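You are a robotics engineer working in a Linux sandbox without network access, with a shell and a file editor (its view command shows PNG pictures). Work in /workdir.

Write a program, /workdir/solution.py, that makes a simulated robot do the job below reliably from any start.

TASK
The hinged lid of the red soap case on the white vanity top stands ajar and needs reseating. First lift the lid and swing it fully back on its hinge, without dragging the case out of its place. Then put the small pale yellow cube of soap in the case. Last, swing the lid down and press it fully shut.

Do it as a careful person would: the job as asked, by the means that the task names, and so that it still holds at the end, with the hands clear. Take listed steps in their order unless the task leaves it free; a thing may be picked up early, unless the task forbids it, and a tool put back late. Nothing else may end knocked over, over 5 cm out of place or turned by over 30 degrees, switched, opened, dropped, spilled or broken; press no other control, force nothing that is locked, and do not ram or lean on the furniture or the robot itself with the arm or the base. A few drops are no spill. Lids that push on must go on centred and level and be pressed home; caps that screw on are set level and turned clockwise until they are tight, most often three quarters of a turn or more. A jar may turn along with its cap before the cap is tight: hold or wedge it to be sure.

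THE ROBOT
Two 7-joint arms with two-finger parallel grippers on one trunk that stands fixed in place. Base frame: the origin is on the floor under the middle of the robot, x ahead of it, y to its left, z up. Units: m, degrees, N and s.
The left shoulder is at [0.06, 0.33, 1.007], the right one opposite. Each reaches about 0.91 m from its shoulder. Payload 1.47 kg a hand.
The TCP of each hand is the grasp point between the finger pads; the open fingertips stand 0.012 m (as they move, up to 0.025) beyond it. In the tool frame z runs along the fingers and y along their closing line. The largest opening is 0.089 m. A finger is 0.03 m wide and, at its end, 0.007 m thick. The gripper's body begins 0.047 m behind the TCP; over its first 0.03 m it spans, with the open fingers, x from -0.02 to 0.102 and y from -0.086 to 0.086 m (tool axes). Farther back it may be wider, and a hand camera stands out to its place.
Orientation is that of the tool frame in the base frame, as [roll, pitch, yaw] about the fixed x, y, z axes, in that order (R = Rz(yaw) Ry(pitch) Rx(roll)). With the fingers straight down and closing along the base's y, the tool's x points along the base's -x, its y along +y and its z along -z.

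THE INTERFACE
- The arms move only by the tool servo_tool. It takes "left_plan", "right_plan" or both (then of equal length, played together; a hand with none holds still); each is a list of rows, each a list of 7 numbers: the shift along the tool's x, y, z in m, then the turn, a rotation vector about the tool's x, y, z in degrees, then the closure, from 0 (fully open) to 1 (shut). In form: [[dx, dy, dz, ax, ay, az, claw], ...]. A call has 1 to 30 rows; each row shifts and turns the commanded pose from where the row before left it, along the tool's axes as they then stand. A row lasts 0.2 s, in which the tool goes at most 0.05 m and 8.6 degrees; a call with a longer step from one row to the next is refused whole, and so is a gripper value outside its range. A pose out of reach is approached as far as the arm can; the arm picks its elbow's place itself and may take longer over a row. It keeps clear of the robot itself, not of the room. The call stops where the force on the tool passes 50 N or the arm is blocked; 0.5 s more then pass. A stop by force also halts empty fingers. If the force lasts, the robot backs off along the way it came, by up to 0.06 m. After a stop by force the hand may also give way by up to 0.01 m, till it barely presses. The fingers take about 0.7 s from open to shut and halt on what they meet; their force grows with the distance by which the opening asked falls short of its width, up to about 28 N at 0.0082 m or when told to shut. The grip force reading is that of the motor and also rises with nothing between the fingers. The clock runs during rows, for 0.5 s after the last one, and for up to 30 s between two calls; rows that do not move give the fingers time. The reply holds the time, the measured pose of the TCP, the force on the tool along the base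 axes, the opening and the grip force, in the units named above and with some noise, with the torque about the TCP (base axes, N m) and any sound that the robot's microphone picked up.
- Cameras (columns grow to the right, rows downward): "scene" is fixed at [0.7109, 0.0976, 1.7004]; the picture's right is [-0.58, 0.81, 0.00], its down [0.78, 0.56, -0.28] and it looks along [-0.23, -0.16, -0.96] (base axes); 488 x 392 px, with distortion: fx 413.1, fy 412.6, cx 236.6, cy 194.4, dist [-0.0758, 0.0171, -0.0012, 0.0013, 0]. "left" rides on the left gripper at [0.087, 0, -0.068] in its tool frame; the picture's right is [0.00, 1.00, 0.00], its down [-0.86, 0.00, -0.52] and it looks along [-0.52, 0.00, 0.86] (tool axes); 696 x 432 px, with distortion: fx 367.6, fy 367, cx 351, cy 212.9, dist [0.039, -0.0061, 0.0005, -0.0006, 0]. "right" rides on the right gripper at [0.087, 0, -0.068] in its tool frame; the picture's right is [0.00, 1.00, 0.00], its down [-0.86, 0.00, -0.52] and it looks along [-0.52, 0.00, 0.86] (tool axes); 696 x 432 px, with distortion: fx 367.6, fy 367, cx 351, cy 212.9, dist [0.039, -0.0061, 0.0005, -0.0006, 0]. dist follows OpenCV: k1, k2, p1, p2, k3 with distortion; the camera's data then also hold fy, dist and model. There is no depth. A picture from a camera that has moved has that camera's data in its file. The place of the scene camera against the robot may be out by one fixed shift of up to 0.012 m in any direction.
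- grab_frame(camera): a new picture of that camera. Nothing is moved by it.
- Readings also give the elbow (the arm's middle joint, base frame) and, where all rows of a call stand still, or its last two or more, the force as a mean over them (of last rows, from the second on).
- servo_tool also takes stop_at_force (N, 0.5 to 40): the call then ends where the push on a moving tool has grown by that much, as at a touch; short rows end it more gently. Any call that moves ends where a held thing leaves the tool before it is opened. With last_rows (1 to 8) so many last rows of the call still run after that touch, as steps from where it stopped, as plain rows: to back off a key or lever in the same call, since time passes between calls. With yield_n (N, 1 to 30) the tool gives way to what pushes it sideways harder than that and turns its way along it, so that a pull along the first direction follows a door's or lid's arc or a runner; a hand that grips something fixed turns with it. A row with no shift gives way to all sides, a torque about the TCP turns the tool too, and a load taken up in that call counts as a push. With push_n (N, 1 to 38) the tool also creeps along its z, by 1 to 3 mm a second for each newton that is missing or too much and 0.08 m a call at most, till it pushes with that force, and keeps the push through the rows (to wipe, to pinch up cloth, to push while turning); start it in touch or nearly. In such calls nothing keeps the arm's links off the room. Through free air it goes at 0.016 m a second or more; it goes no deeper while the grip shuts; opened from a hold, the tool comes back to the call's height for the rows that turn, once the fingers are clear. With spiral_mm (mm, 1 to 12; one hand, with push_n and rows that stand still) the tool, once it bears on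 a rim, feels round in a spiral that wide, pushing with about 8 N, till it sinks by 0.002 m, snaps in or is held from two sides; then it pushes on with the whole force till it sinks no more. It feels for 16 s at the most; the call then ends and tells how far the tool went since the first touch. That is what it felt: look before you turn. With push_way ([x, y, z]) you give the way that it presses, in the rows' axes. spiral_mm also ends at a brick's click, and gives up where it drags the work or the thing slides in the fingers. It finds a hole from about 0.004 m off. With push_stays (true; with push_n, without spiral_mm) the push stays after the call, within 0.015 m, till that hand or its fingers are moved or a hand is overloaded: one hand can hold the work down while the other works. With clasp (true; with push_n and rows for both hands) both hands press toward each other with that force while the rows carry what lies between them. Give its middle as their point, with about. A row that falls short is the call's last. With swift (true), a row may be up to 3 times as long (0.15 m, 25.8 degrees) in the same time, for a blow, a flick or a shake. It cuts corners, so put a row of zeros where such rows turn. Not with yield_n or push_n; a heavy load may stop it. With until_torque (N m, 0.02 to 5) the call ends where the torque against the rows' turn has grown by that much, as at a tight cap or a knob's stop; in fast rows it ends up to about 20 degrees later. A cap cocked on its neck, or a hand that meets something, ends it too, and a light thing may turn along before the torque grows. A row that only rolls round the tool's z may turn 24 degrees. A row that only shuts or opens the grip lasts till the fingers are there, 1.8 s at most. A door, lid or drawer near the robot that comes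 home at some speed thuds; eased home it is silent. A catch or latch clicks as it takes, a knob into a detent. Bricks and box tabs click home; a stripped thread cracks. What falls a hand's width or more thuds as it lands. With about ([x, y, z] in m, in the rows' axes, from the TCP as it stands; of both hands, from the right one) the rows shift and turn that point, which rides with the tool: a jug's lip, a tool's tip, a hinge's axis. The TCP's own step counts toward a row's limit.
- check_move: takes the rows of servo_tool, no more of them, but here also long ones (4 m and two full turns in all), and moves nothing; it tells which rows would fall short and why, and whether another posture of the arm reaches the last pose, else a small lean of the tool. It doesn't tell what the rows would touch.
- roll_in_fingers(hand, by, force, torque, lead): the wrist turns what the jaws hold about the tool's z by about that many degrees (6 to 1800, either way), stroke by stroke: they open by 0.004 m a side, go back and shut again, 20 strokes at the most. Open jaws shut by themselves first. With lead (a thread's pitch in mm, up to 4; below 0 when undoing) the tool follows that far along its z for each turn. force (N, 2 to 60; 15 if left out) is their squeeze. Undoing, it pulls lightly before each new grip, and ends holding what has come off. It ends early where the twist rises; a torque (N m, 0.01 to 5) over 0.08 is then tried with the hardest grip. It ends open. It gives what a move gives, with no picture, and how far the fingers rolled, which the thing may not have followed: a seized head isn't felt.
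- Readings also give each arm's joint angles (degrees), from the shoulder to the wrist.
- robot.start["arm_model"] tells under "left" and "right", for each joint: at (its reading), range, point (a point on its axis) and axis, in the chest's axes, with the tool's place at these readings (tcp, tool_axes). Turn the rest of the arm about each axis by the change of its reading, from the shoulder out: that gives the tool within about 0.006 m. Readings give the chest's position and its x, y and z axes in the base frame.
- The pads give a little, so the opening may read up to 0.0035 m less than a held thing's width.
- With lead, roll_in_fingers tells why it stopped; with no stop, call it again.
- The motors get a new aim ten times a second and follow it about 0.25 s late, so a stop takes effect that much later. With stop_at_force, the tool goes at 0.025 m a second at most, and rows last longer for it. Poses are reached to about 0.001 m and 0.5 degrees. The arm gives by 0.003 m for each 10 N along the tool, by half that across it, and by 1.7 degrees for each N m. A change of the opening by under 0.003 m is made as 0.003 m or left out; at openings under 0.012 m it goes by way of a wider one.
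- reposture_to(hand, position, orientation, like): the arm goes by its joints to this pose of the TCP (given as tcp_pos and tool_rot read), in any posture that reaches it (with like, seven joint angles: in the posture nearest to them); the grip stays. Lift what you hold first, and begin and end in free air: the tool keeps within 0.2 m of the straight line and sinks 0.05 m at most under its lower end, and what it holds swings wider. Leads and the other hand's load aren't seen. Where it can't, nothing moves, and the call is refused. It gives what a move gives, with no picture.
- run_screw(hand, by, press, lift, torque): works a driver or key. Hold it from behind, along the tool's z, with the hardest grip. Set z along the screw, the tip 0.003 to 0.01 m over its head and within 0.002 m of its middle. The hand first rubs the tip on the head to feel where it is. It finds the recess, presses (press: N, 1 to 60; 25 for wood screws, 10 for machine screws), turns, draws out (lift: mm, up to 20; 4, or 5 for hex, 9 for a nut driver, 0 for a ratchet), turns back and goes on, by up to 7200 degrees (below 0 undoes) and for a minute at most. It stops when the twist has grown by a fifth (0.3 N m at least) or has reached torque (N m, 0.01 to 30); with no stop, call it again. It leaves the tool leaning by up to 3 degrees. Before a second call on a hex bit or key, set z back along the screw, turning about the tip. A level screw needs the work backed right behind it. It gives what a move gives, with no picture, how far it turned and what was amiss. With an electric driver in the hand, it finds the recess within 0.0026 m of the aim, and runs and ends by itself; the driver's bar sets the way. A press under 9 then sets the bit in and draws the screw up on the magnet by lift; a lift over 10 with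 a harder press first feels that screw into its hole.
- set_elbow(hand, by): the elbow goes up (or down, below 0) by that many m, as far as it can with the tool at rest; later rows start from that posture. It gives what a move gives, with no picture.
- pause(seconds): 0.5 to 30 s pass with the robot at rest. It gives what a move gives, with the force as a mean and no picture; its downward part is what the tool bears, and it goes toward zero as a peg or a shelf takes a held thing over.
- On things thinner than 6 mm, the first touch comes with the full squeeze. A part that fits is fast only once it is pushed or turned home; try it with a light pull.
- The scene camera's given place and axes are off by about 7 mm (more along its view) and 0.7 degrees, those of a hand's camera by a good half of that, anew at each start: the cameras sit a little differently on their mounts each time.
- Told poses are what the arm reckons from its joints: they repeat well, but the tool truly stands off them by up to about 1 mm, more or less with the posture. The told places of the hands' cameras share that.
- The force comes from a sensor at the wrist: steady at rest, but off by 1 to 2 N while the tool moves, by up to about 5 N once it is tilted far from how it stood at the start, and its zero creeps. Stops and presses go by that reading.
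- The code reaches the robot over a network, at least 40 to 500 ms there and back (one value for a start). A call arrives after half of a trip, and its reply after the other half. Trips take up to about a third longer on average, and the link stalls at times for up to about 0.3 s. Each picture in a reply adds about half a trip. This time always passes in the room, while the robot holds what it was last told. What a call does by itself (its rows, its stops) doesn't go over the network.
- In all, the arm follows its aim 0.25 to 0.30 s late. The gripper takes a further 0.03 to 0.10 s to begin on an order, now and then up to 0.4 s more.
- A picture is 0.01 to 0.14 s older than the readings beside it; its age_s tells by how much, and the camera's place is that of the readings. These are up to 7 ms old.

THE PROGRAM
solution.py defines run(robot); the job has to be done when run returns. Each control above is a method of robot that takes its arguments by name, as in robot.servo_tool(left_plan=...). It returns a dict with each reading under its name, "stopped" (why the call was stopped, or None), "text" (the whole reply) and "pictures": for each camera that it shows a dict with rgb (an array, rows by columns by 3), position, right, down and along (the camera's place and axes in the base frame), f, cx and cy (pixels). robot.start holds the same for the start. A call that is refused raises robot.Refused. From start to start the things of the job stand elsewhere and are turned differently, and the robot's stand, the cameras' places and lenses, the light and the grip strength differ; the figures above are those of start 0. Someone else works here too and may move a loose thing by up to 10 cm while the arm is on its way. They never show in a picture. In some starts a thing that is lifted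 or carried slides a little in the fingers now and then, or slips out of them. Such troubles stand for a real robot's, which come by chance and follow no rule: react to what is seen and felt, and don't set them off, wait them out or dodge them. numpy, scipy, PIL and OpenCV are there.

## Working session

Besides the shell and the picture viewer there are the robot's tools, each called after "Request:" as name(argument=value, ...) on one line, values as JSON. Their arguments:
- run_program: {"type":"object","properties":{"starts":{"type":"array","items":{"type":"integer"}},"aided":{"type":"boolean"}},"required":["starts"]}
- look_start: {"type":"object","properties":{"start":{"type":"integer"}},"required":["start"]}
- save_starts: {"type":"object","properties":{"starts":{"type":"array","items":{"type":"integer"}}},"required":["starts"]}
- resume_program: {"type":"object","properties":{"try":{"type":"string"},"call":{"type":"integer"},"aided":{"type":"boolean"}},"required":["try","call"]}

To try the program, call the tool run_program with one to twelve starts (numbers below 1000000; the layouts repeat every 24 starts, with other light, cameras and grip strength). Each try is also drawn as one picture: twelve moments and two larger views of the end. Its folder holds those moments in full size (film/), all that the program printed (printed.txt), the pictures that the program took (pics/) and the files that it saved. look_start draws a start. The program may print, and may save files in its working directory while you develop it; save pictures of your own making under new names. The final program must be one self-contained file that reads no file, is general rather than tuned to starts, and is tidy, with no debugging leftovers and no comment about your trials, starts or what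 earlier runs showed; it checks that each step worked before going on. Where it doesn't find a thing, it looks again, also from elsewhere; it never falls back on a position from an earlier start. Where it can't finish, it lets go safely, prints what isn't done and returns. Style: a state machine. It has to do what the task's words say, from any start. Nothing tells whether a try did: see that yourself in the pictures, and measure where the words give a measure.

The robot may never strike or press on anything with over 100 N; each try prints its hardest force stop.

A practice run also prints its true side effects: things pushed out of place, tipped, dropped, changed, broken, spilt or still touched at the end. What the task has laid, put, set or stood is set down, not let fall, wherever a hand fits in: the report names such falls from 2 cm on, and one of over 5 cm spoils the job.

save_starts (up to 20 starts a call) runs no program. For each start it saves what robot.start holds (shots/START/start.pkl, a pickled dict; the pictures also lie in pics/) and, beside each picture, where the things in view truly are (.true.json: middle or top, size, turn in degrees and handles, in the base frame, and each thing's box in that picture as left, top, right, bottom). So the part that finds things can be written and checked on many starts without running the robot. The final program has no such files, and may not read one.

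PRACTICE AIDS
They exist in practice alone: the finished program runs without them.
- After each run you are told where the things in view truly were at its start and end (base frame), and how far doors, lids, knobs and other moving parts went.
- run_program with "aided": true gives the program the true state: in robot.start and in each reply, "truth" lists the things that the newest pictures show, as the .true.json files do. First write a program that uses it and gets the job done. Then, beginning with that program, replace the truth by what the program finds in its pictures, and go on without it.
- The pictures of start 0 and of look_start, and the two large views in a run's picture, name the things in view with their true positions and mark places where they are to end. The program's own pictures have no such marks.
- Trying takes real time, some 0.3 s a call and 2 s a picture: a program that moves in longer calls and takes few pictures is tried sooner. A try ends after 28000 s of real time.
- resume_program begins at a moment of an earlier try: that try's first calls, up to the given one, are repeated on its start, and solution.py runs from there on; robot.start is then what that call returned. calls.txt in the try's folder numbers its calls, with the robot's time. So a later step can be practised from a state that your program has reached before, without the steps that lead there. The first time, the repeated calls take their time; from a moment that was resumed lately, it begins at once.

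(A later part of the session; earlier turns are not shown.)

View /workdir/view/a.png

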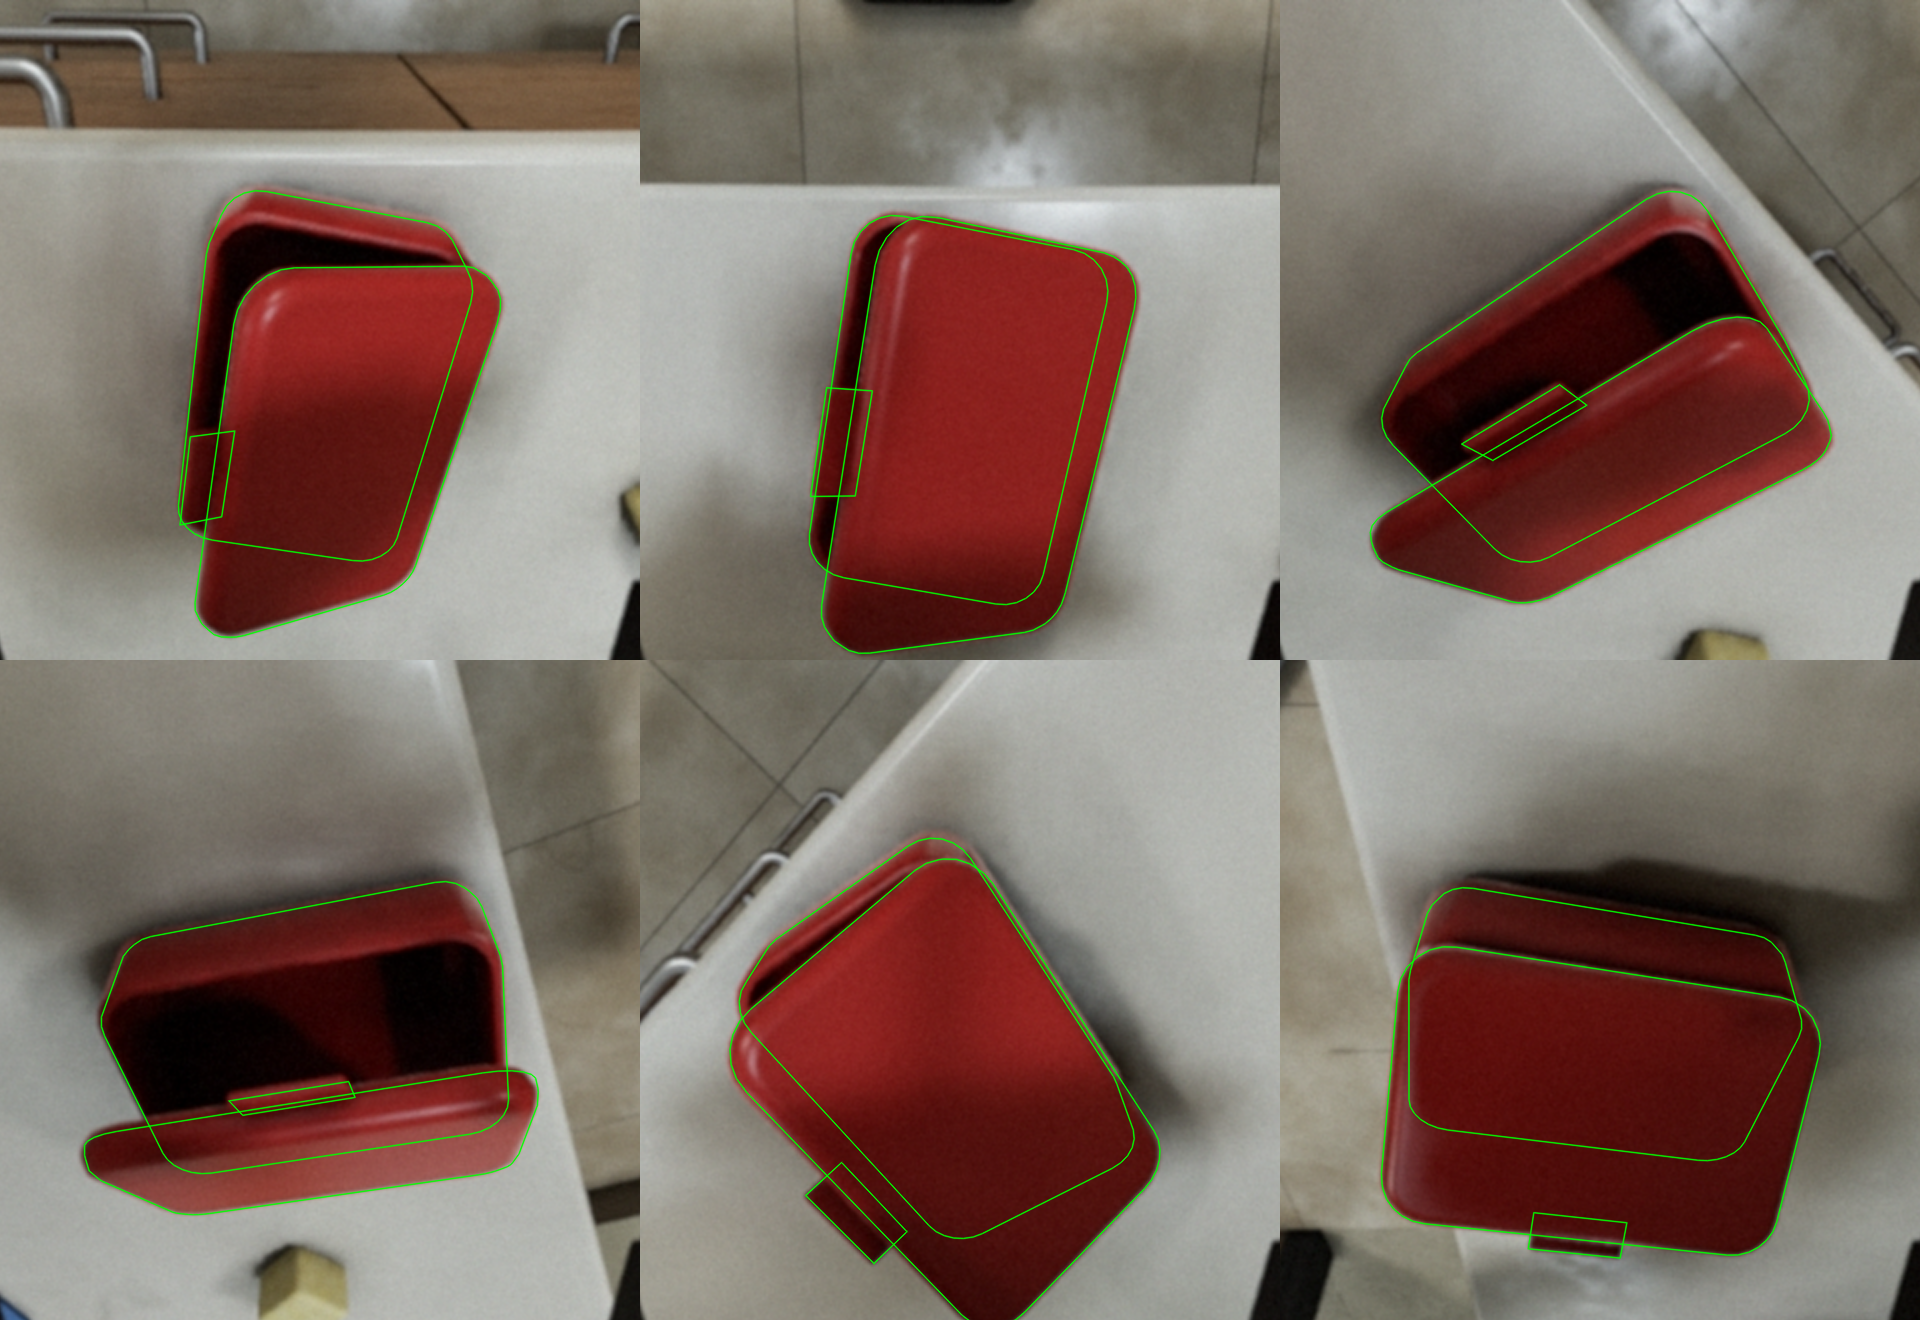

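```bash
cd /workdir; cat > dev/explib.py <<'EOF'
import numpy as np
from scipy.spatial.transform import Rotation as Rot
UP=np.array([0,0,1.])
def pose(r,h):
    return np.array(r[h+'_tcp_pos']), Rot.from_euler('xyz',r[h+'_tool_rot'],degrees=True).as_matrix()
def rows_to(p,R,p1,R1,claw,step=0.045,ang=8.0):
    rv=Rot.from_matrix(R.T@R1).as_rotvec()
    n=int(max(1,np.ceil(np.linalg.norm(p1-p)/step),np.ceil(np.degrees(np.linalg.norm(rv))/ang)))
    rows=[]
    for i in range(n):
        Ri=R@Rot.from_rotvec(rv*i/n).as_matrix()
        rows.append([*(Ri.T@(p1-p)/n),*np.degrees(rv/n),claw])
    return [[float(x) for x in r] for r in rows]
def down(yaw,tilt=0):
    return Rot.from_euler('z',yaw,degrees=True).as_matrix()@np.diag([-1.,1,-1])@Rot.from_euler('y',tilt,degrees=True).as_matrix()
class X:
    def __init__(s,robot): s.robot=robot; s.r=robot.start
    def T(s): return {t['name']:t for t in s.r['truth']}
    def go(s,h,poses,claw,step=0.045,**kw):
        p,R=pose(s.r,h); rows=[]
        for p1,R1 in poses:
            rows+=rows_to(p,R,p1,R1,claw,step); p,R=p1,R1
        for i in range(0,len(rows),30):
            s.r=s.robot.servo_tool(**{h+'_plan':rows[i:i+30]},**kw)
            if s.r['stopped']: break
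        s.show(h,p)
    def show(s,h,p):
        T=s.T(); c=T.get('soap case',{}); l=T.get('soap case lid',{})
        extra=[x for x in s.r['text'].split('\n') if not x.startswith(('left_','right_','chest','t:')) and 'joints allow' not in x]
        print('err',np.round((pose(s.r,h)[0]-p)*1000,1),'F',s.r[h+'_ft_force'],'op',s.r[h+'_opening'],'case',c.get('centre'),c.get('yaw'),c.get('tilt'),'lid',l.get('now'),s.r['stopped'],extra)
EOF
cat > dev/e1.py <<'EOF'
def run(robot):
    x=X(robot); T=x.T(); h='right'
    c=np.array(T['soap case']['centre']); yaw=T['soap case']['yaw']
    f=np.array([np.sin(np.radians(yaw)),-np.cos(np.radians(yaw)),0])
    H=c-0.034*f; H[2]=0.853
    x.go('left',[(np.array([0.4,0.33,1.0]),down(0))],0)
    th=0; s=0.012; Rr=0.075
    R=down(yaw-90,th)
    def tcp(phi):
        a=np.radians(phi); rad=np.cos(a)*f+np.sin(a)*UP
        E=H+(Rr*rad+s*R[:,2] if phi<90-th else (Rr-s)*rad)
        return E-R@[0.015,0,0.0245]
    p0=tcp(30)+0.008*f
    x.go(h,[(p0+[0,0,0.08],R)],1)
    x.go(h,[(p0,R)],1,0.02); robot.grab_frame(camera=h)
    x.go(h,[(tcp(28),R)],1,0.004)
    for a in range(30,131,10):
        x.go(h,[(tcp(b),R) for b in np.arange(a-7.5,a+0.1,2.5) if b>=28],1)
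        if a in(60,90,130): robot.grab_frame(camera=h)
    x.go(h,[(tcp(133),R)],1)
    x.go(h,[(tcp(125)+[0,0,0.06]+0.03*f,R)],1,0.01); robot.grab_frame(camera=h)
    x.r=robot.pause(seconds=3); x.show(h,0)
    for yw,tl in [(0,0),(-50,0),(-101,0),(-150,0),(-190,20),(-240,0)]:
        R1=down(yw,tl); al=R1@[-0.52,0,0.856]
        p1=H+[0,0,0.01]-al*0.2-R1@[0.087,0,-0.068]; p1[2]=max(p1[2],0.95)
        x.go(h,[(p1,R1)],0); robot.grab_frame(camera=h)
EOF
cat dev/explib.py dev/e1.py > solution.py
```

```text
(no output)
```

Request:
run_program(starts=[1], aided=true)

```text
start 1: the program ran to its end; ended at 45 s after 35 calls; force stops 0; side effects: none; picture: runs/004_start1/film.png
truly, at the start (base frame, m): soap case lid middle [0.562, 0.035, 0.875], turned to 29.8 degrees (shut 0.0, open 130.0); soap cube middle [0.615, 0.15, 0.832], turned 30.0 degrees; soap case middle [0.561, 0.028, 0.836], turned -11.0 degrees; drinking glass middle [0.569, 0.29, 0.868], turned -90.0 degrees
truly, at the end (base frame, m): soap case lid middle [0.564, 0.041, 0.875], turned to 29.8 degrees (shut 0.0, open 130.0); soap cube middle [0.615, 0.15, 0.832], turned 30.0 degrees; soap case middle [0.562, 0.034, 0.836], turned -11.0 degrees; drinking glass middle [0.569, 0.29, 0.868], turned -90.0 degrees; mosquito mat middle [0.749, 0.07, 0.822], turned -75.0 degrees; mosquito mat middle [0.749, 0.12, 0.822], turned -90.0 degrees; hair roller middle [0.689, 0.25, 0.851], turned -90.0 degrees; vaporiser switch middle [0.836, 0.1, 0.84], turned to -9.0 degrees (shut -9.0, open 9.0); tissue wad middle [0.557, 0.523, 0.834], turned -89.0 degrees; roller heater switch middle [0.794, 0.215, 0.845], turned to -9.0 degrees (shut -9.0, open 9.0); hair roller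 middle [0.689, 0.31, 0.851], turned -90.0 degrees; mosquito vaporiser middle [0.887, 0.1, 0.842], turned -90.0 degrees; electric toothbrush middle [0.689, 0.47, 0.93], turned -90.0 degrees; battery charger middle [0.871, -0.04, 0.856], turned -90.0 degrees; roller heater middle [0.849, 0.27, 0.845], turned -90.0 degrees; hair dryer middle [0.749, -0.27, 0.852], turned -90.0 degrees
truly, parts that move: soap case lid turns from 0 (shut) to 130 (open) degrees: 29.8 at the start, 29.8 to 29.8 on the way, 29.8 at the end; roller heater switch turns from -9 (shut) to 9 (open) degrees: -9 at the start, -9 to -9 on the way, -9 at the end; vaporiser switch turns from -9 (shut) to 9 (open) degrees: -9 at the start, -9 to -9 on the way, -9 at the end; hair dryer switch turns from -9 (shut) to 9 (open) degrees: -9 at the start, -9 to -9 on the way, -9 at the end; vanity top right drawer slides from 0 (shut) to 362 (open) mm: 0 at the start, 0 to 0 on the way, 0 at the end
err [0.  0.6 0.7] F [0.0, -0.1, -0.1] op 0.0889 case [0.561, 0.028, 0.836] -11.0 0 lid 29.8 None []
err [0.6 0.2 1.8] F [0.1, 0.1, 0.8] op 0.0 case [0.561, 0.028, 0.836] -11.0 0 lid 29.8 None []
err [-0.7 -0.6 -1.3] F [0.1, -0.3, 0.0] op 0.0 case [0.561, 0.028, 0.836] -11.0 0 lid 29.8 None []
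err [ 0.7 -0.   0.6] F [0.3, 0.3, 0.3] op 0.0 case [0.561, 0.028, 0.836] -11.0 0 lid 29.8 None []
err [-0.1  0.8 -0.6] F [-0.2, 0.1, 0.5] op 0.0 case [0.561, 0.028, 0.836] -11.0 0 lid 29.8 None []
err [-0.3 -0.4 -0. ] F [0.3, 0.3, 0.7] op 0.0 case [0.562, 0.033, 0.836] -11.0 0 lid 29.8 None []
err [ 0.2 -0.1 -0.6] F [0.1, 0.3, 0.4] op 0.0 case [0.562, 0.034, 0.836] -11.0 0 lid 29.8 None []
err [ 0.4 -0.4  1. ] F [0.3, -0.2, 0.3] op 0.0 case [0.562, 0.034, 0.836] -11.0 0 lid 29.8 None []
err [0.1 0.2 0.1] F [-0.2, 0.0, -0.1] op 0.0 case [0.562, 0.034, 0.836] -11.0 0 lid 29.8 None []
err [-0.3 -0.3 -0.6] F [-0.1, 0.2, 0.2] op 0.0 case [0.562, 0.034, 0.836] -11.0 0 lid 29.8 None []
err [-0.1  0.2  0.5] F [0.5, -0.2, 0.1] op 0.0 case [0.562, 0.034, 0.836] -11.0 0 lid 29.8 None []
err [ 0.2  0.  -0. ] F [0.3, 0.1, 0.6] op 0.0 case [0.562, 0.034, 0.836] -11.0 0 lid 29.8 None []
err [-0.2 -0.2 -0.6] F [0.1, 0.4, -0.2] op 0.0 case [0.562, 0.034, 0.836] -11.0 0 lid 29.8 None []
err [ 0.6  0.3 -0.1] F [0.0, -0.3, 0.2] op 0.0 case [0.562, 0.034, 0.836] -11.0 0 lid 29.8 None []
err [-0.2 -0.7 -0.1] F [0.3, 0.0, 0.4] op 0.0 case [0.562, 0.034, 0.836] -11.0 0 lid 29.8 None []
err [0.2 0.4 0.6] F [-0.1, 0.4, 0.5] op 0.0 case [0.562, 0.034, 0.836] -11.0 0 lid 29.8 None []
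err [-0.8  0.  -0.6] F [0.0, 0.3, 0.1] op 0.0 case [0.562, 0.034, 0.836] -11.0 0 lid 29.8 None []
err [565.   53.  988.3] F [0.1, 0.2, 0.2] op 0.0 case [0.562, 0.034, 0.836] -11.0 0 lid 29.8 None []
err [1.  0.  0.5] F [0.5, 0.0, 0.1] op 0.0889 case [0.562, 0.034, 0.836] -11.0 0 lid 29.8 None []
err [-0.7  0.1 -0.4] F [-0.5, -0.1, -0.2] op 0.0889 case [0.562, 0.034, 0.836] -11.0 0 lid 29.8 None []
err [-0.2  0.2  0.2] F [-0.3, 0.6, -0.1] op 0.0889 case [0.562, 0.034, 0.836] -11.0 0 lid 29.8 None []
err [0.2 0.  0.4] F [-0.3, 0.0, 0.2] op 0.0889 case [0.562, 0.034, 0.836] -11.0 0 lid 29.8 None []
err [ 0.4 -0.4  0. ] F [0.1, 0.2, 0.6] op 0.0889 case [0.562, 0.034, 0.836] -11.0 0 lid 29.8 None []
err [-0.2  0.2 -0.7] F [0.0, 0.4, 0.4] op 0.0889 case [0.562, 0.034, 0.836] -11.0 0 lid 29.8 None []
```

```bash
cd /workdir; sed -i 's/th=0; s=0.012/th=50; s=0.010/; s/p0=tcp(30)+0.008\*f/p0=tcp(24)+0.008*f/; s/x.go(h,\[(tcp(28),R)\],1,0.004)/x.go(h,[(tcp(26),R)],1,0.004)/' dev/e1.py; cat dev/explib.py dev/e1.py > solution.py
```

```text
(no output)
```

Request:
run_program(starts=[1], aided=true)

```text
start 1: the program ran to its end; ended at 46 s after 35 calls; force stops 0; side effects: none; picture: runs/005_start1/film.png
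truly, at the start (base frame, m): soap case lid middle [0.562, 0.035, 0.875], turned to 29.8 degrees (shut 0.0, open 130.0); soap cube middle [0.615, 0.15, 0.832], turned 30.0 degrees; soap case middle [0.561, 0.028, 0.836], turned -11.0 degrees; drinking glass middle [0.569, 0.29, 0.868], turned -90.0 degrees
truly, at the end (base frame, m): soap case lid middle [0.566, 0.054, 0.873], turned to 26.2 degrees (shut 0.0, open 130.0); soap cube middle [0.615, 0.15, 0.832], turned 30.0 degrees; soap case middle [0.564, 0.048, 0.836], turned -14.0 degrees; drinking glass middle [0.569, 0.29, 0.868], turned -90.0 degrees; mosquito mat middle [0.749, 0.07, 0.822], turned -75.0 degrees; mosquito mat middle [0.749, 0.12, 0.822], turned -90.0 degrees; hair roller middle [0.689, 0.25, 0.851], turned -90.0 degrees; vaporiser switch middle [0.836, 0.1, 0.84], turned to -9.0 degrees (shut -9.0, open 9.0); tissue wad middle [0.557, 0.523, 0.834], turned -89.0 degrees; roller heater switch middle [0.794, 0.215, 0.845], turned to -9.0 degrees (shut -9.0, open 9.0); hair roller middle [0.689, 0.31, 0.851], turned -90.0 degrees; electric toothbrush middle [0.689, 0.47, 0.93], turned -90.0 degrees; mosquito vaporiser middle [0.887, 0.1, 0.842], turned -90.0 degrees; battery charger middle [0.871, -0.04, 0.856], turned -90.0 degrees; roller heater middle [0.849, 0.27, 0.845], turned -90.0 degrees; hair dryer middle [0.749, -0.27, 0.852], turned -90.0 degrees
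truly, parts that move: soap case lid turns from 0 (shut) to 130 (open) degrees: 29.8 at the start, 26.2 to 30.4 on the way, 26.2 at the end; roller heater switch turns from -9 (shut) to 9 (open) degrees: -9 at the start, -9 to -9 on the way, -9 at the end; vaporiser switch turns from -9 (shut) to 9 (open) degrees: -9 at the start, -9 to -9 on the way, -9 at the end; hair dryer switch turns from -9 (shut) to 9 (open) degrees: -9 at the start, -9 to -9 on the way, -9 at the end; vanity top right drawer slides from 0 (shut) to 362 (open) mm: 0 at the start, 0 to 0 on the way, 0 at the end
err [0.5 0.3 0.4] F [-0.1, -0.1, 0.2] op 0.0889 case [0.561, 0.028, 0.836] -11.0 0 lid 29.8 None []
err [ 0.3  0.1 -0.3] F [0.2, 0.5, -0.3] op 0.0 case [0.561, 0.028, 0.836] -11.0 0 lid 29.8 None []
err [-0.  -0.4  0.2] F [-0.1, 0.6, -0.4] op 0.0 case [0.561, 0.028, 0.836] -11.0 0 lid 29.8 None []
err [ 0.   0.5 -0.7] F [0.1, 0.5, -0.4] op 0.0 case [0.561, 0.028, 0.836] -11.0 0 lid 29.8 None []
err [-0.1  0.3  0.4] F [0.2, 0.5, -0.4] op 0.0 case [0.561, 0.028, 0.836] -11.0 0 lid 29.8 None []
err [ 0.2 -0.1 -0. ] F [0.2, 0.6, -0.1] op 0.0 case [0.561, 0.03, 0.84] -11.0 7 lid 30.1 None []
err [-0.1 -0.3 -0.2] F [0.1, 0.4, -0.4] op 0.0 case [0.562, 0.033, 0.844] -11.0 14 lid 30.3 None []
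err [0.  0.3 0.6] F [0.4, 0.2, -0.5] op 0.0 case [0.562, 0.037, 0.846] -12.0 19 lid 30.4 None []
err [ 0.5 -0.1 -0.3] F [-0.2, 0.3, -0.4] op 0.0 case [0.564, 0.048, 0.836] -14.0 0 lid 26.2 None []
err [-0.1  0.2  0.2] F [0.0, 0.4, -0.3] op 0.0 case [0.564, 0.048, 0.836] -14.0 0 lid 26.2 None []
err [0.4 0.1 0.2] F [0.1, 0.3, -0.6] op 0.0 case [0.564, 0.048, 0.836] -14.0 0 lid 26.2 None []
err [-0.3  0.1 -0.5] F [0.5, 0.8, -0.1] op 0.0 case [0.564, 0.048, 0.836] -14.0 0 lid 26.2 None []
err [-0.2  0.3  0.6] F [0.3, 0.6, -0.5] op 0.0 case [0.564, 0.048, 0.836] -14.0 0 lid 26.2 None []
err [ 0.2 -0.7  0.3] F [0.3, 0.8, -0.1] op 0.0 case [0.564, 0.048, 0.836] -14.0 0 lid 26.2 None []
err [-0.1  0.4 -0.4] F [0.2, 0.3, -0.1] op 0.0 case [0.564, 0.048, 0.836] -14.0 0 lid 26.2 None []
err [ 0.6 -0.6 -0.1] F [-0.2, 0.8, -0.3] op 0.0 case [0.564, 0.048, 0.836] -14.0 0 lid 26.2 None []
err [-0.8 -0.  -0. ] F [-0.1, 0.5, -0.7] op 0.0 case [0.564, 0.048, 0.836] -14.0 0 lid 26.2 None []
err [562.8  40.9 970.7] F [0.0, 0.5, -0.4] op 0.0 case [0.564, 0.048, 0.836] -14.0 0 lid 26.2 None []
err [ 1.1 -1.4  0. ] F [0.2, 0.1, 0.0] op 0.0889 case [0.564, 0.048, 0.836] -14.0 0 lid 26.2 None []
err [-1.1  1.5  0.2] F [-0.1, -0.1, 0.1] op 0.0889 case [0.564, 0.048, 0.836] -14.0 0 lid 26.2 None []
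err [0.3 0.  0.4] F [0.2, 0.5, 0.2] op 0.0889 case [0.564, 0.048, 0.836] -14.0 0 lid 26.2 None []
err [ 0.2  0.3 -0.4] F [0.3, 0.2, 0.0] op 0.0889 case [0.564, 0.048, 0.836] -14.0 0 lid 26.2 None []
err [ 0.4 -0.8  0.8] F [0.6, 0.3, 0.3] op 0.0889 case [0.564, 0.048, 0.836] -14.0 0 lid 26.2 None []
err [-1.3  0.6 -1. ] F [0.0, -0.2, 0.5] op 0.0889 case [0.564, 0.048, 0.836] -14.0 0 lid 26.2 None []
```

```bash
cd /workdir; cat >> dev/explib.py <<'EOF'
def orient(az,tilt,roll):
    return Rot.from_euler('ZYZ',[az,180-tilt,180+roll],degrees=True).as_matrix()
def turn_via(R0,R1,h,n=8):
    """Orientation path that turns the camera round the far side."""
    def split(R):
        u=R[:,2]; ax=np.cross([0,0,-1],u); s=np.linalg.norm(ax)
        sw=ax/s*np.arctan2(s,-u[2]) if s>1e-9 else np.zeros(3)
        x=Rot.from_rotvec(-sw).apply(R[:,0]); a=np.degrees(np.arctan2(x[1],x[0]))
        lo=-135 if h=='right' else -225
        return sw,(a-lo)%360+lo
    (s0,a0),(s1,a1)=split(R0),split(R1)
    return [Rot.from_rotvec(s0+(s1-s0)*t).as_matrix()@orient(a0+(a1-a0)*t,0,0) for t in np.linspace(0,1,n+1)[1:]]
def travel(x,h,p1,R1,claw):
    p,R=pose(x.r,h); Rs=turn_via(R,R1,h)
    x.go(h,[(p+(p1-p)*(i+1)/len(Rs),Ri) for i,Ri in enumerate(Rs)],claw)
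    print('   q',x.r[h+'_joint angles'])
EOF
cat > dev/e2.py <<'EOF'
def run(robot):
    x=X(robot); T=x.T(); h='right'
    c=np.array(T['soap case']['centre']); yaw=T['soap case']['yaw']
    f=np.array([np.sin(np.radians(yaw)),-np.cos(np.radians(yaw)),0]); a=np.cross(UP,f)
    H=c-0.034*f; H[2]=0.853
    Rh=orient(yaw,38,-90); print(np.round(Rh,2),a)
    E=H+0.075*f-0.036*a-0.001*UP
    low=min([Rh@[0,s*0.007,0.0245] for s in(-1,1)],key=lambda v:v[2])
    ph=E-low
    travel(x,'left',ph+[0,0,0.12]-0.03*a,Rh,1)
    x.go('left',[(ph+0.006*UP+0.02*f,Rh),(ph+0.006*UP,Rh)],1,0.02)
    x.go('left',[(ph-0.006*UP,Rh)],1,0.002,stop_at_force=3)
    x.r=robot.servo_tool(left_plan=[[0,0,0,0,0,0,1]]*5,push_n=8,push_way=[float(v) for v in Rh.T@-UP],push_stays=True); x.show('left',ph)
    th=30; s=0.010; Rr=0.068
    R=orient(yaw+90,th,0)
    def tcp(phi):
        q=np.radians(phi); rad=np.cos(q)*f+np.sin(q)*UP
        E=H+0.028*a+(Rr*rad+s*R[:,2] if phi<90-th else (Rr-s)*rad)
        return E-R@[0.015,0,0.0245]
    p0=tcp(26)+0.012*f
    travel(x,h,p0+[0,0,0.06]+0.05*a+0.03*f,R,1)
    x.go(h,[(p0,R)],1,0.02); robot.grab_frame(camera=h); robot.grab_frame(camera='scene')
    x.go(h,[(tcp(26),R)],1,0.004)
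    for e in range(30,131,10):
        x.go(h,[(tcp(b),R) for b in np.arange(e-7.5,e+0.1,2.5) if b>=26],1); print('    ',e,x.r['left_ft_force'])
        if e in(60,90,130): robot.grab_frame(camera=h)
    for e in (133,136,139):
        x.go(h,[(tcp(e),R)],1,0.001,stop_at_force=3); print('    ',e,x.r['left_ft_force'])
        if x.r['stopped']: break
    x.go(h,[(tcp(115),R),(tcp(115)+[0,0,0.05]+0.03*f,R)],1,0.01); robot.grab_frame(camera=h)
    x.go('left',[(ph+0.01*UP,Rh),(ph+0.1*UP-0.05*a,Rh)],1,0.02)
    travel(x,'left',np.array([0.4,0.33,1.05]),orient(0,10,0),0)
    for yw,tl in [(90,20),(130,0),(180,0),(40,10),(0,10),(-60,0)]:
        R1=orient(yw,tl,0); al=R1@[-0.52,0,0.856]
        p1=H+[0,0,0.01]-al*0.2-R1@[0.087,0,-0.068]; p1[2]=max(p1[2],0.96)
        travel(x,h,p1,R1,0); robot.grab_frame(camera=h)
EOF
cat dev/explib.py dev/e2.py > solution.py; python3 -c "
import sys;sys.path.insert(0,'dev')
from explib import *
print(np.round(orient(0,30,0),2));print(np.round(orient(0,30,-90),2))"
```

```text
[[ 0.87  0.    0.5 ]
 [ 0.   -1.    0.  ]
 [ 0.5   0.   -0.87]]
[[-0.    0.87  0.5 ]
 [ 1.    0.    0.  ]
 [-0.    0.5  -0.87]]
```

Request:
run_program(starts=[1], aided=true)

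```text
start 1: the program ran to its end; ended at 67 s after 41 calls; force stops 0; side effects: none; picture: runs/006_start1/film.png
truly, at the start (base frame, m): soap case lid middle [0.562, 0.035, 0.875], turned to 29.8 degrees (shut 0.0, open 130.0); soap cube middle [0.615, 0.15, 0.832], turned 30.0 degrees; soap case middle [0.561, 0.028, 0.836], turned -11.0 degrees; drinking glass middle [0.569, 0.29, 0.868], turned -90.0 degrees
truly, at the end (base frame, m): soap case lid middle [0.571, 0.086, 0.876], turned to 130.0 degrees (shut 0.0, open 130.0); soap cube middle [0.615, 0.15, 0.832], turned 30.0 degrees; soap case middle [0.561, 0.027, 0.836], turned -10.0 degrees; mosquito mat middle [0.749, 0.07, 0.822], turned -75.0 degrees; mosquito mat middle [0.749, 0.12, 0.822], turned -90.0 degrees; drinking glass middle [0.569, 0.29, 0.868], turned -90.0 degrees; hair roller middle [0.689, 0.25, 0.851], turned -90.0 degrees; vaporiser switch middle [0.836, 0.1, 0.84], turned to -9.0 degrees (shut -9.0, open 9.0); roller heater switch middle [0.794, 0.215, 0.845], turned to -9.0 degrees (shut -9.0, open 9.0); hair roller middle [0.689, 0.31, 0.851], turned -90.0 degrees; tissue wad middle [0.557, 0.523, 0.834], turned -89.0 degrees; mosquito vaporiser middle [0.887, 0.1, 0.842], turned -90.0 degrees; battery charger middle [0.871, -0.04, 0.856], turned -90.0 degrees; electric toothbrush middle [0.689, 0.47, 0.93], turned -90.0 degrees; roller heater middle [0.849, 0.27, 0.845], turned -90.0 degrees; hair dryer middle [0.749, -0.27, 0.852], turned -90.0 degrees
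truly, parts that move: soap case lid turns from 0 (shut) to 130 (open) degrees: 29.8 at the start, 29.8 to 130 on the way, 130 at the end; roller heater switch turns from -9 (shut) to 9 (open) degrees: -9 at the start, -9 to -9 on the way, -9 at the end; vaporiser switch turns from -9 (shut) to 9 (open) degrees: -9 at the start, -9 to -9 on the way, -9 at the end; hair dryer switch turns from -9 (shut) to 9 (open) degrees: -9 at the start, -9 to -9 on the way, -9 at the end; vanity top right drawer slides from 0 (shut) to 362 (open) mm: 0 at the start, 0 to 0 on the way, 0 at the end
0 lid 70.1 None []
     70 [0.4, 0.4, 7.3]
err [ 0.6 -0.3 -0.1] F [-0.3, 0.1, -0.3] op 0.0 case [0.562, 0.027, 0.836] -10.0 0 lid 80.1 None []
     80 [0.5, 0.2, 7.3]
err [-0.7  0.  -0.2] F [-0.3, 0.5, -0.2] op 0.0 case [0.561, 0.027, 0.836] -10.0 0 lid 90.5 None []
     90 [0.5, 0.2, 7.2]
err [-0.2 -0.3  0.3] F [-0.1, 0.0, -0.1] op 0.0 case [0.561, 0.027, 0.836] -10.0 0 lid 100.1 None []
     100 [0.6, 0.0, 7.1]
err [ 0.2  0.3 -0.2] F [0.0, 0.2, 0.0] op 0.0 case [0.561, 0.027, 0.836] -10.0 0 lid 111.0 None []
     110 [0.4, 0.1, 7.4]
err [ 0.2 -0.2  0.4] F [0.3, 0.0, -0.4] op 0.0 case [0.561, 0.027, 0.836] -10.0 0 lid 120.3 None []
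     120 [0.6, 0.2, 7.2]
err [ 0.1 -0.5  0.1] F [0.1, 0.2, 0.1] op 0.0 case [0.561, 0.027, 0.836] -10.0 0 lid 130.0 None []
     130 [0.5, 0.2, 7.3]
err [-0.7 -1.8  2.1] F [-0.1, 0.2, 0.3] op 0.0 case [0.562, 0.027, 0.836] -10.0 0 lid 130.0 stopped in row 4 (right hand): the force on the tool changed by as much as was asked; the commanded pose now lies on the row's line, as far along as the tool got ["stopped in row 4 (right hand): the force on the tool changed by as much as was asked; the commanded pose now lies on the row's line, as far along as the tool got"]
     133 [0.9, 0.4, 7.3]
err [-0.2 -0.2 -1. ] F [0.0, 0.1, -0.4] op 0.0 case [0.562, 0.027, 0.836] -10.0 0 lid 130.0 None []
err [-0.5  1.6 -5.2] F [0.4, 0.1, -0.5] op 0.0 case [0.561, 0.027, 0.836] -10.0 0 lid 130.0 None []
err [-1.9 -0.8  0.9] F [0.0, 0.1, 0.2] op 0.0889 case [0.561, 0.027, 0.836] -10.0 0 lid 130.0 None []
   q [74.8, -63.3, -44.1, 133.7, -45.9, 91.6, 43.7]
err [ 0.7 -0.8  0.3] F [0.1, 0.1, 0.1] op 0.0889 case [0.561, 0.027, 0.836] -10.0 0 lid 130.0 None []
   q [42.5, 24.1, -14.5, 89.9, 27.3, 59.3, -72.9]
err [-0.7  0.4 -0.7] F [0.0, 0.2, 0.7] op 0.0889 case [0.561, 0.027, 0.836] -10.0 0 lid 130.0 None []
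   q [46.2, 36.1, -10.8, 67.4, 6.4, 77.2, -94.2]
err [-0.4  0.1  1.2] F [-0.1, 0.3, -0.1] op 0.0889 case [0.561, 0.027, 0.836] -10.0 0 lid 130.0 None []
   q [41.4, 32.1, -4.0, 73.0, 2.1, 74.9, -142.6]
err [ 0.8 -0.   0.4] F [0.2, 0.3, 0.3] op 0.0889 case [0.561, 0.027, 0.836] -10.0 0 lid 130.0 None []
   q [58.7, 28.4, -27.6, 84.5, 15.7, 60.7, -11.3]
err [-0.3 -0.4 -0.5] F [0.2, 0.0, 0.2] op 0.0889 case [0.561, 0.027, 0.836] -10.0 0 lid 130.0 None []
   q [65.9, 31.9, -35.3, 81.7, 13.1, 63.7, 31.1]
err [ 0.1  0.7 -0.4] F [-0.3, 0.6, 0.6] op 0.0889 case [0.561, 0.027, 0.836] -10.0 0 lid 130.0 None []
   q [61.1, 41.6, -41.5, 66.9, 26.8, 80.7, 82.9]
```

```bash
cd /workdir; head -32 runs/006_start1/printed.txt | cut -c1-330; ls runs/006_start1/pics/*.png; python3 -c "
import cv2,numpy as np,glob
fs=sorted(glob.glob('runs/006_start1/pics/*_right.png'))[1:]
ims=[cv2.imread(f) for f in fs]
ims=[np.clip(255*(i/255.)**0.6,0,255).astype(np.uint8) for i in ims]
a=[cv2.resize(i[0:380,150:550],None,fx=1.5,fy=1.5,interpolation=cv2.INTER_CUBIC) for i in ims[-6:]]
cv2.imwrite('view/a.png',np.vstack([np.hstack(a[3*r:3*r+3]) for r in range(2)]))
cv2.imwrite('view/b.png',np.vstack([np.hstack(ims[2*r:2*r+2]) for r in range(2)]))
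"
```

```text
[[ 0.19  0.77  0.6 ]
 [ 0.98 -0.15 -0.12]
 [-0.    0.62 -0.79]] [ 0.98162718 -0.190809    0.        ]
err [ 0.2 -0.7  0.2] F [0.4, 0.1, 0.0] op 0.0 case [0.561, 0.028, 0.836] -11.0 0 lid 29.8 None []
   q [0.0, -8.8, 40.4, 132.6, -32.8, 24.5, 147.5]
err [-0.1  0.2  0.1] F [0.6, -0.2, -0.1] op 0.0 case [0.561, 0.028, 0.836] -11.0 0 lid 29.8 None []
err [1.1 0.4 4.3] F [0.7, 0.4, 0.9] op 0.0 case [0.562, 0.028, 0.836] -11.0 0 lid 29.8 stopped in row 7 (left hand): the force on the tool changed by as much as was asked; the commanded pose now lies on the row's line, as far along as the tool got ["stopped in row 7 (left hand): the force on the tool changed by as much as was as
err [ 0.6 -0.5 -2.4] F [-0.6, 0.9, 7.3] op 0.0 case [0.561, 0.027, 0.837] -11.0 2 lid 29.8 None []
err [0.2 0.6 0.4] F [0.6, 0.9, 0.1] op 0.0 case [0.562, 0.027, 0.836] -10.0 1 lid 29.8 None []
   q [31.1, 20.7, -16.6, 100.1, 42.1, 53.1, -87.0]
err [ 0.2 -1.1 -0.4] F [0.5, 0.1, 0.0] op 0.0 case [0.562, 0.027, 0.836] -10.0 0 lid 29.8 None []
err [0.2 0.9 0.2] F [0.4, 0.3, 0.0] op 0.0 case [0.562, 0.027, 0.836] -10.0 0 lid 29.8 None []
err [ 0.  -0.4  0.2] F [0.2, 0.1, -0.1] op 0.0 case [0.562, 0.027, 0.836] -10.0 0 lid 29.9 None []
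     30 [0.5, 0.3, 7.2]
err [ 0.  -0.  -0.7] F [0.3, -0.3, -0.3] op 0.0 case [0.562, 0.027, 0.836] -10.0 0 lid 40.0 None []
     40 [0.6, 0.4, 7.4]
err [-0.4  0.4  0.8] F [-0.1, 0.3, -0.4] op 0.0 case [0.562, 0.027, 0.836] -10.0 0 lid 51.0 None []
     50 [0.3, 0.3, 7.4]
err [ 0.4  0.5 -0.1] F [-0.2, -0.2, -0.4] op 0.0 case [0.562, 0.027, 0.836] -10.0 0 lid 60.5 None []
     60 [0.6, 0.1, 7.4]
err [-0.2 -0.6 -0.2] F [0.2, 0.5, -0.1] op 0.0 case [0.562, 0.027, 0.836] -10.0 0 lid 70.1 None []
     70 [0.4, 0.4, 7.3]
err [ 0.6 -0.3 -0.1] F [-0.3, 0.1, -0.3] op 0.0 case [0.562, 0.027, 0.836] -10.0 0 lid 80.1 None []
     80 [0.5, 0.2, 7.3]
err [-0.7  0.  -0.2] F [-0.3, 0.5, -0.2] op 0.0 case [0.561, 0.027, 0.836] -10.0 0 lid 90.5 None []
     90 [0.5, 0.2, 7.2]
err [-0.2 -0.3  0.3] F [-0.1, 0.0, -0.1] op 0.0 case [0.561, 0.027, 0.836] -10.0 0 lid 100.1 None []
     100 [0.6, 0.0, 7.1]
err [ 0.2  0.3 -0.2] F [0.0, 0.2, 0.0] op 0.0 case [0.561, 0.027, 0.836] -10.0 0 lid 111.0 None []
     110 [0.4, 0.1, 7.4]
err [ 0.2 -0.2  0.4] F [0.3, 0.0, -0.4] op 0.0 case [0.561, 0.027, 0.836] -10.0 0 lid 120.3 None []
     120 [0.6, 0.2, 7.2]
runs/006_start1/pics/000_left.png
runs/006_start1/pics/000_right.png
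runs/006_start1/pics/000_scene.png
runs/006_start1/pics/011_right.png
runs/006_start1/pics/012_scene.png
runs/006_start1/pics/019_right.png
runs/006_start1/pics/024_right.png
runs/006_start1/pics/030_right.png
runs/006_start1/pics/033_right.png
runs/006_start1/pics/039_right.png
runs/006_start1/pics/041_right.png
runs/006_start1/pics/043_right.png
runs/006_start1/pics/046_right.png
runs/006_start1/pics/048_right.png
runs/006_start1/pics/050_right.png
```

View /workdir/view/a.png

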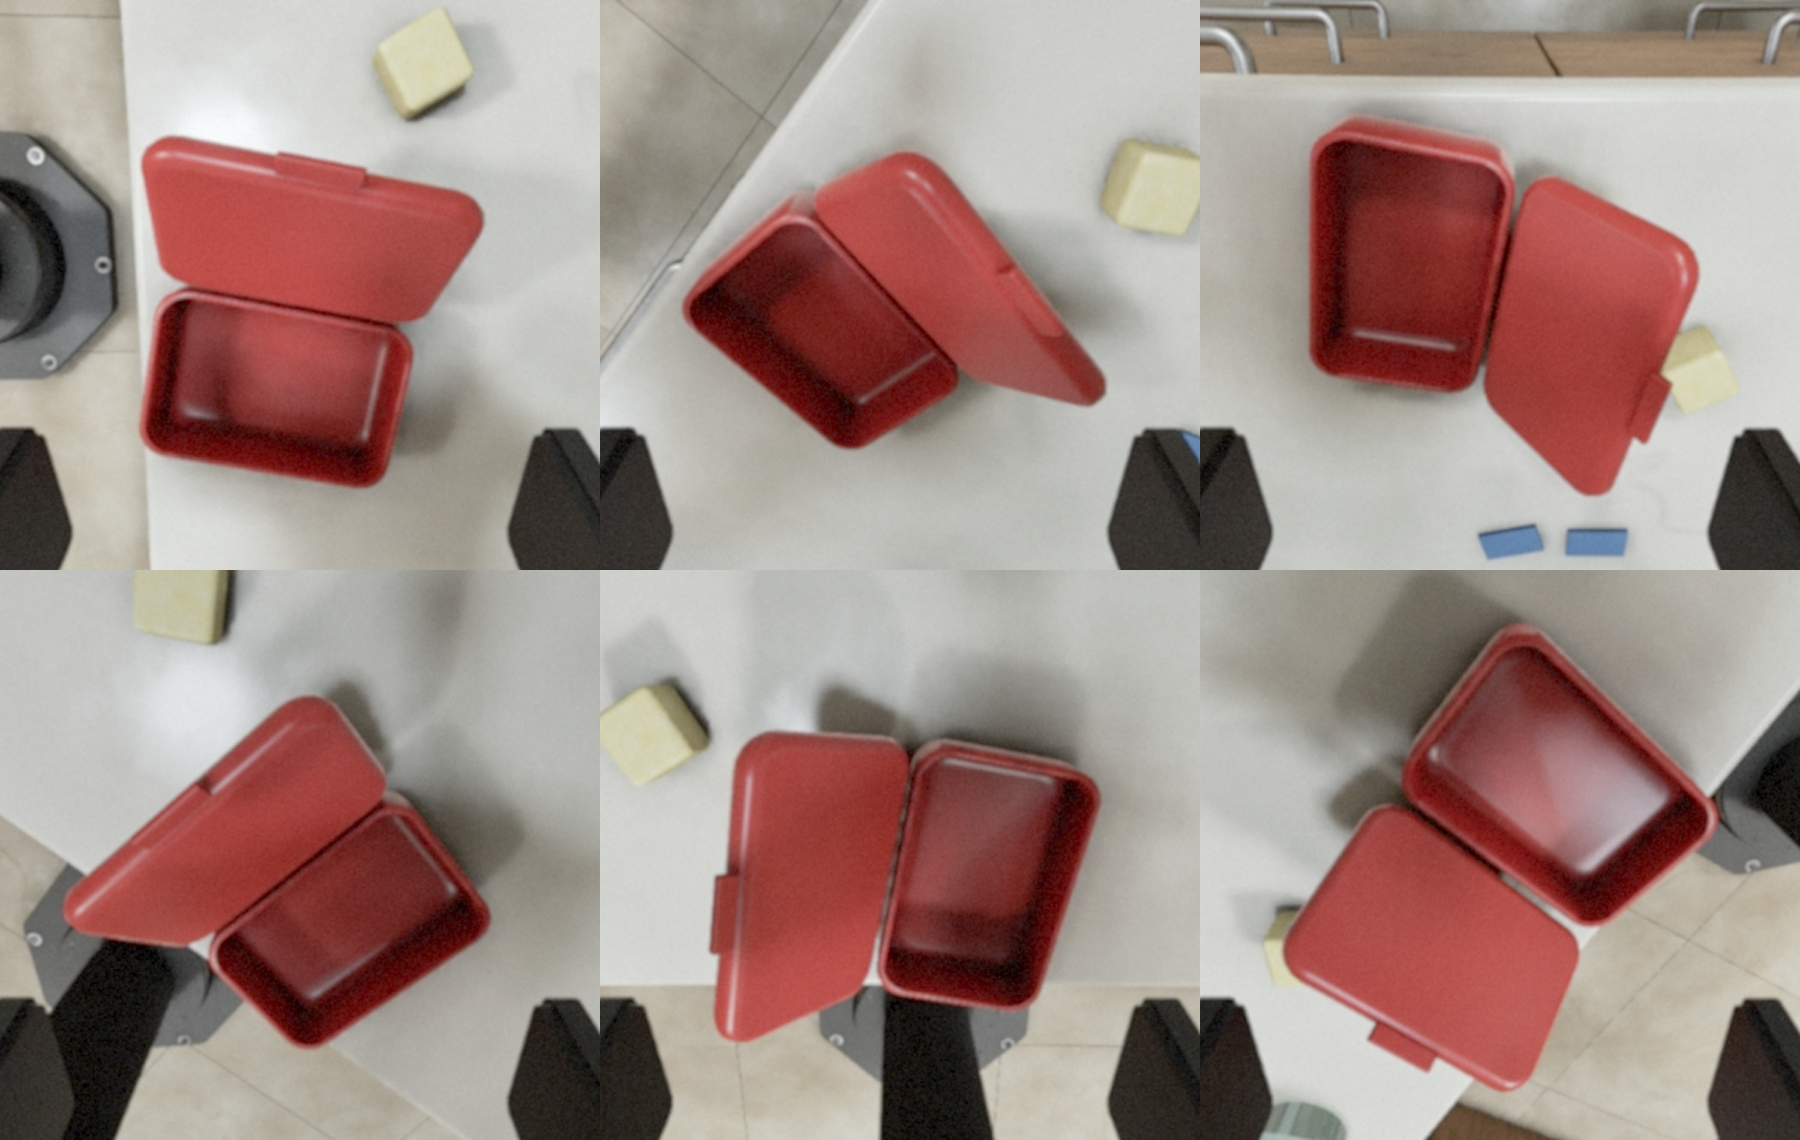

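View /workdir/view/b.png

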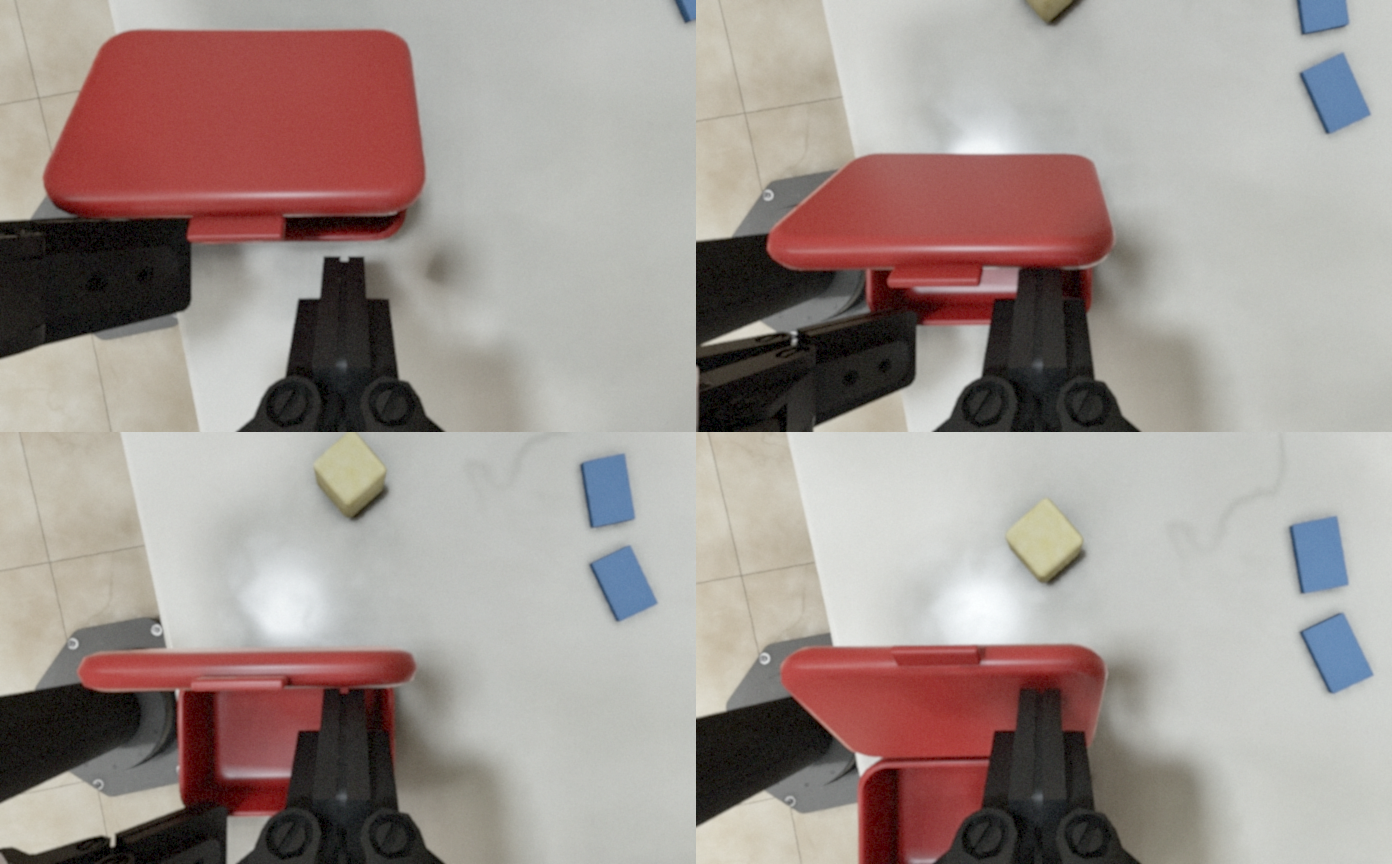

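```bash
cd /workdir; cat > dev/e3.py <<'EOF'
def run(robot):
    x=X(robot); T=x.T(); h='left'
    c=np.array(T['soap case']['centre']); yaw=T['soap case']['yaw']
    f=np.array([np.sin(np.radians(yaw)),-np.cos(np.radians(yaw)),0]); a=np.cross(UP,f)
    H=c-0.034*f; H[2]=0.853
    travel(x,'right',np.array([0.45,-0.25,1.05]),orient(0,10,0),0)
    th=15; s=0.012; Rr=0.068
    R=orient(yaw-90,th,0)
    def tcp(phi):
        q=np.radians(phi); rad=np.cos(q)*f+np.sin(q)*UP; m=np.cos(q)*UP-np.sin(q)*f
        E=H-0.028*a+0.010*m+(Rr*rad+s*R[:,2] if phi>90+th else (Rr-s)*rad)
        return E-R@[0.015 if phi>th else -0.015,0,0.0245]
    p0=tcp(133)-0.006*f
    travel(x,h,p0+[0,0,0.1],R,1)
    x.go(h,[(p0,R)],1,0.02)
    for e in range(130,19,-10):
        x.go(h,[(tcp(b),R) for b in np.arange(e+7.5,e-0.1,-2.5) if b<=133],1); print('    ',e)
    p,_=pose(x.r,h)
    x.go(h,[(p+0.06*UP,R)],1)
    x.show(h,p)
    robot.grab_frame(camera=h)
EOF
cat dev/explib.py dev/e3.py > solution.py
```

```text
(no output)
```

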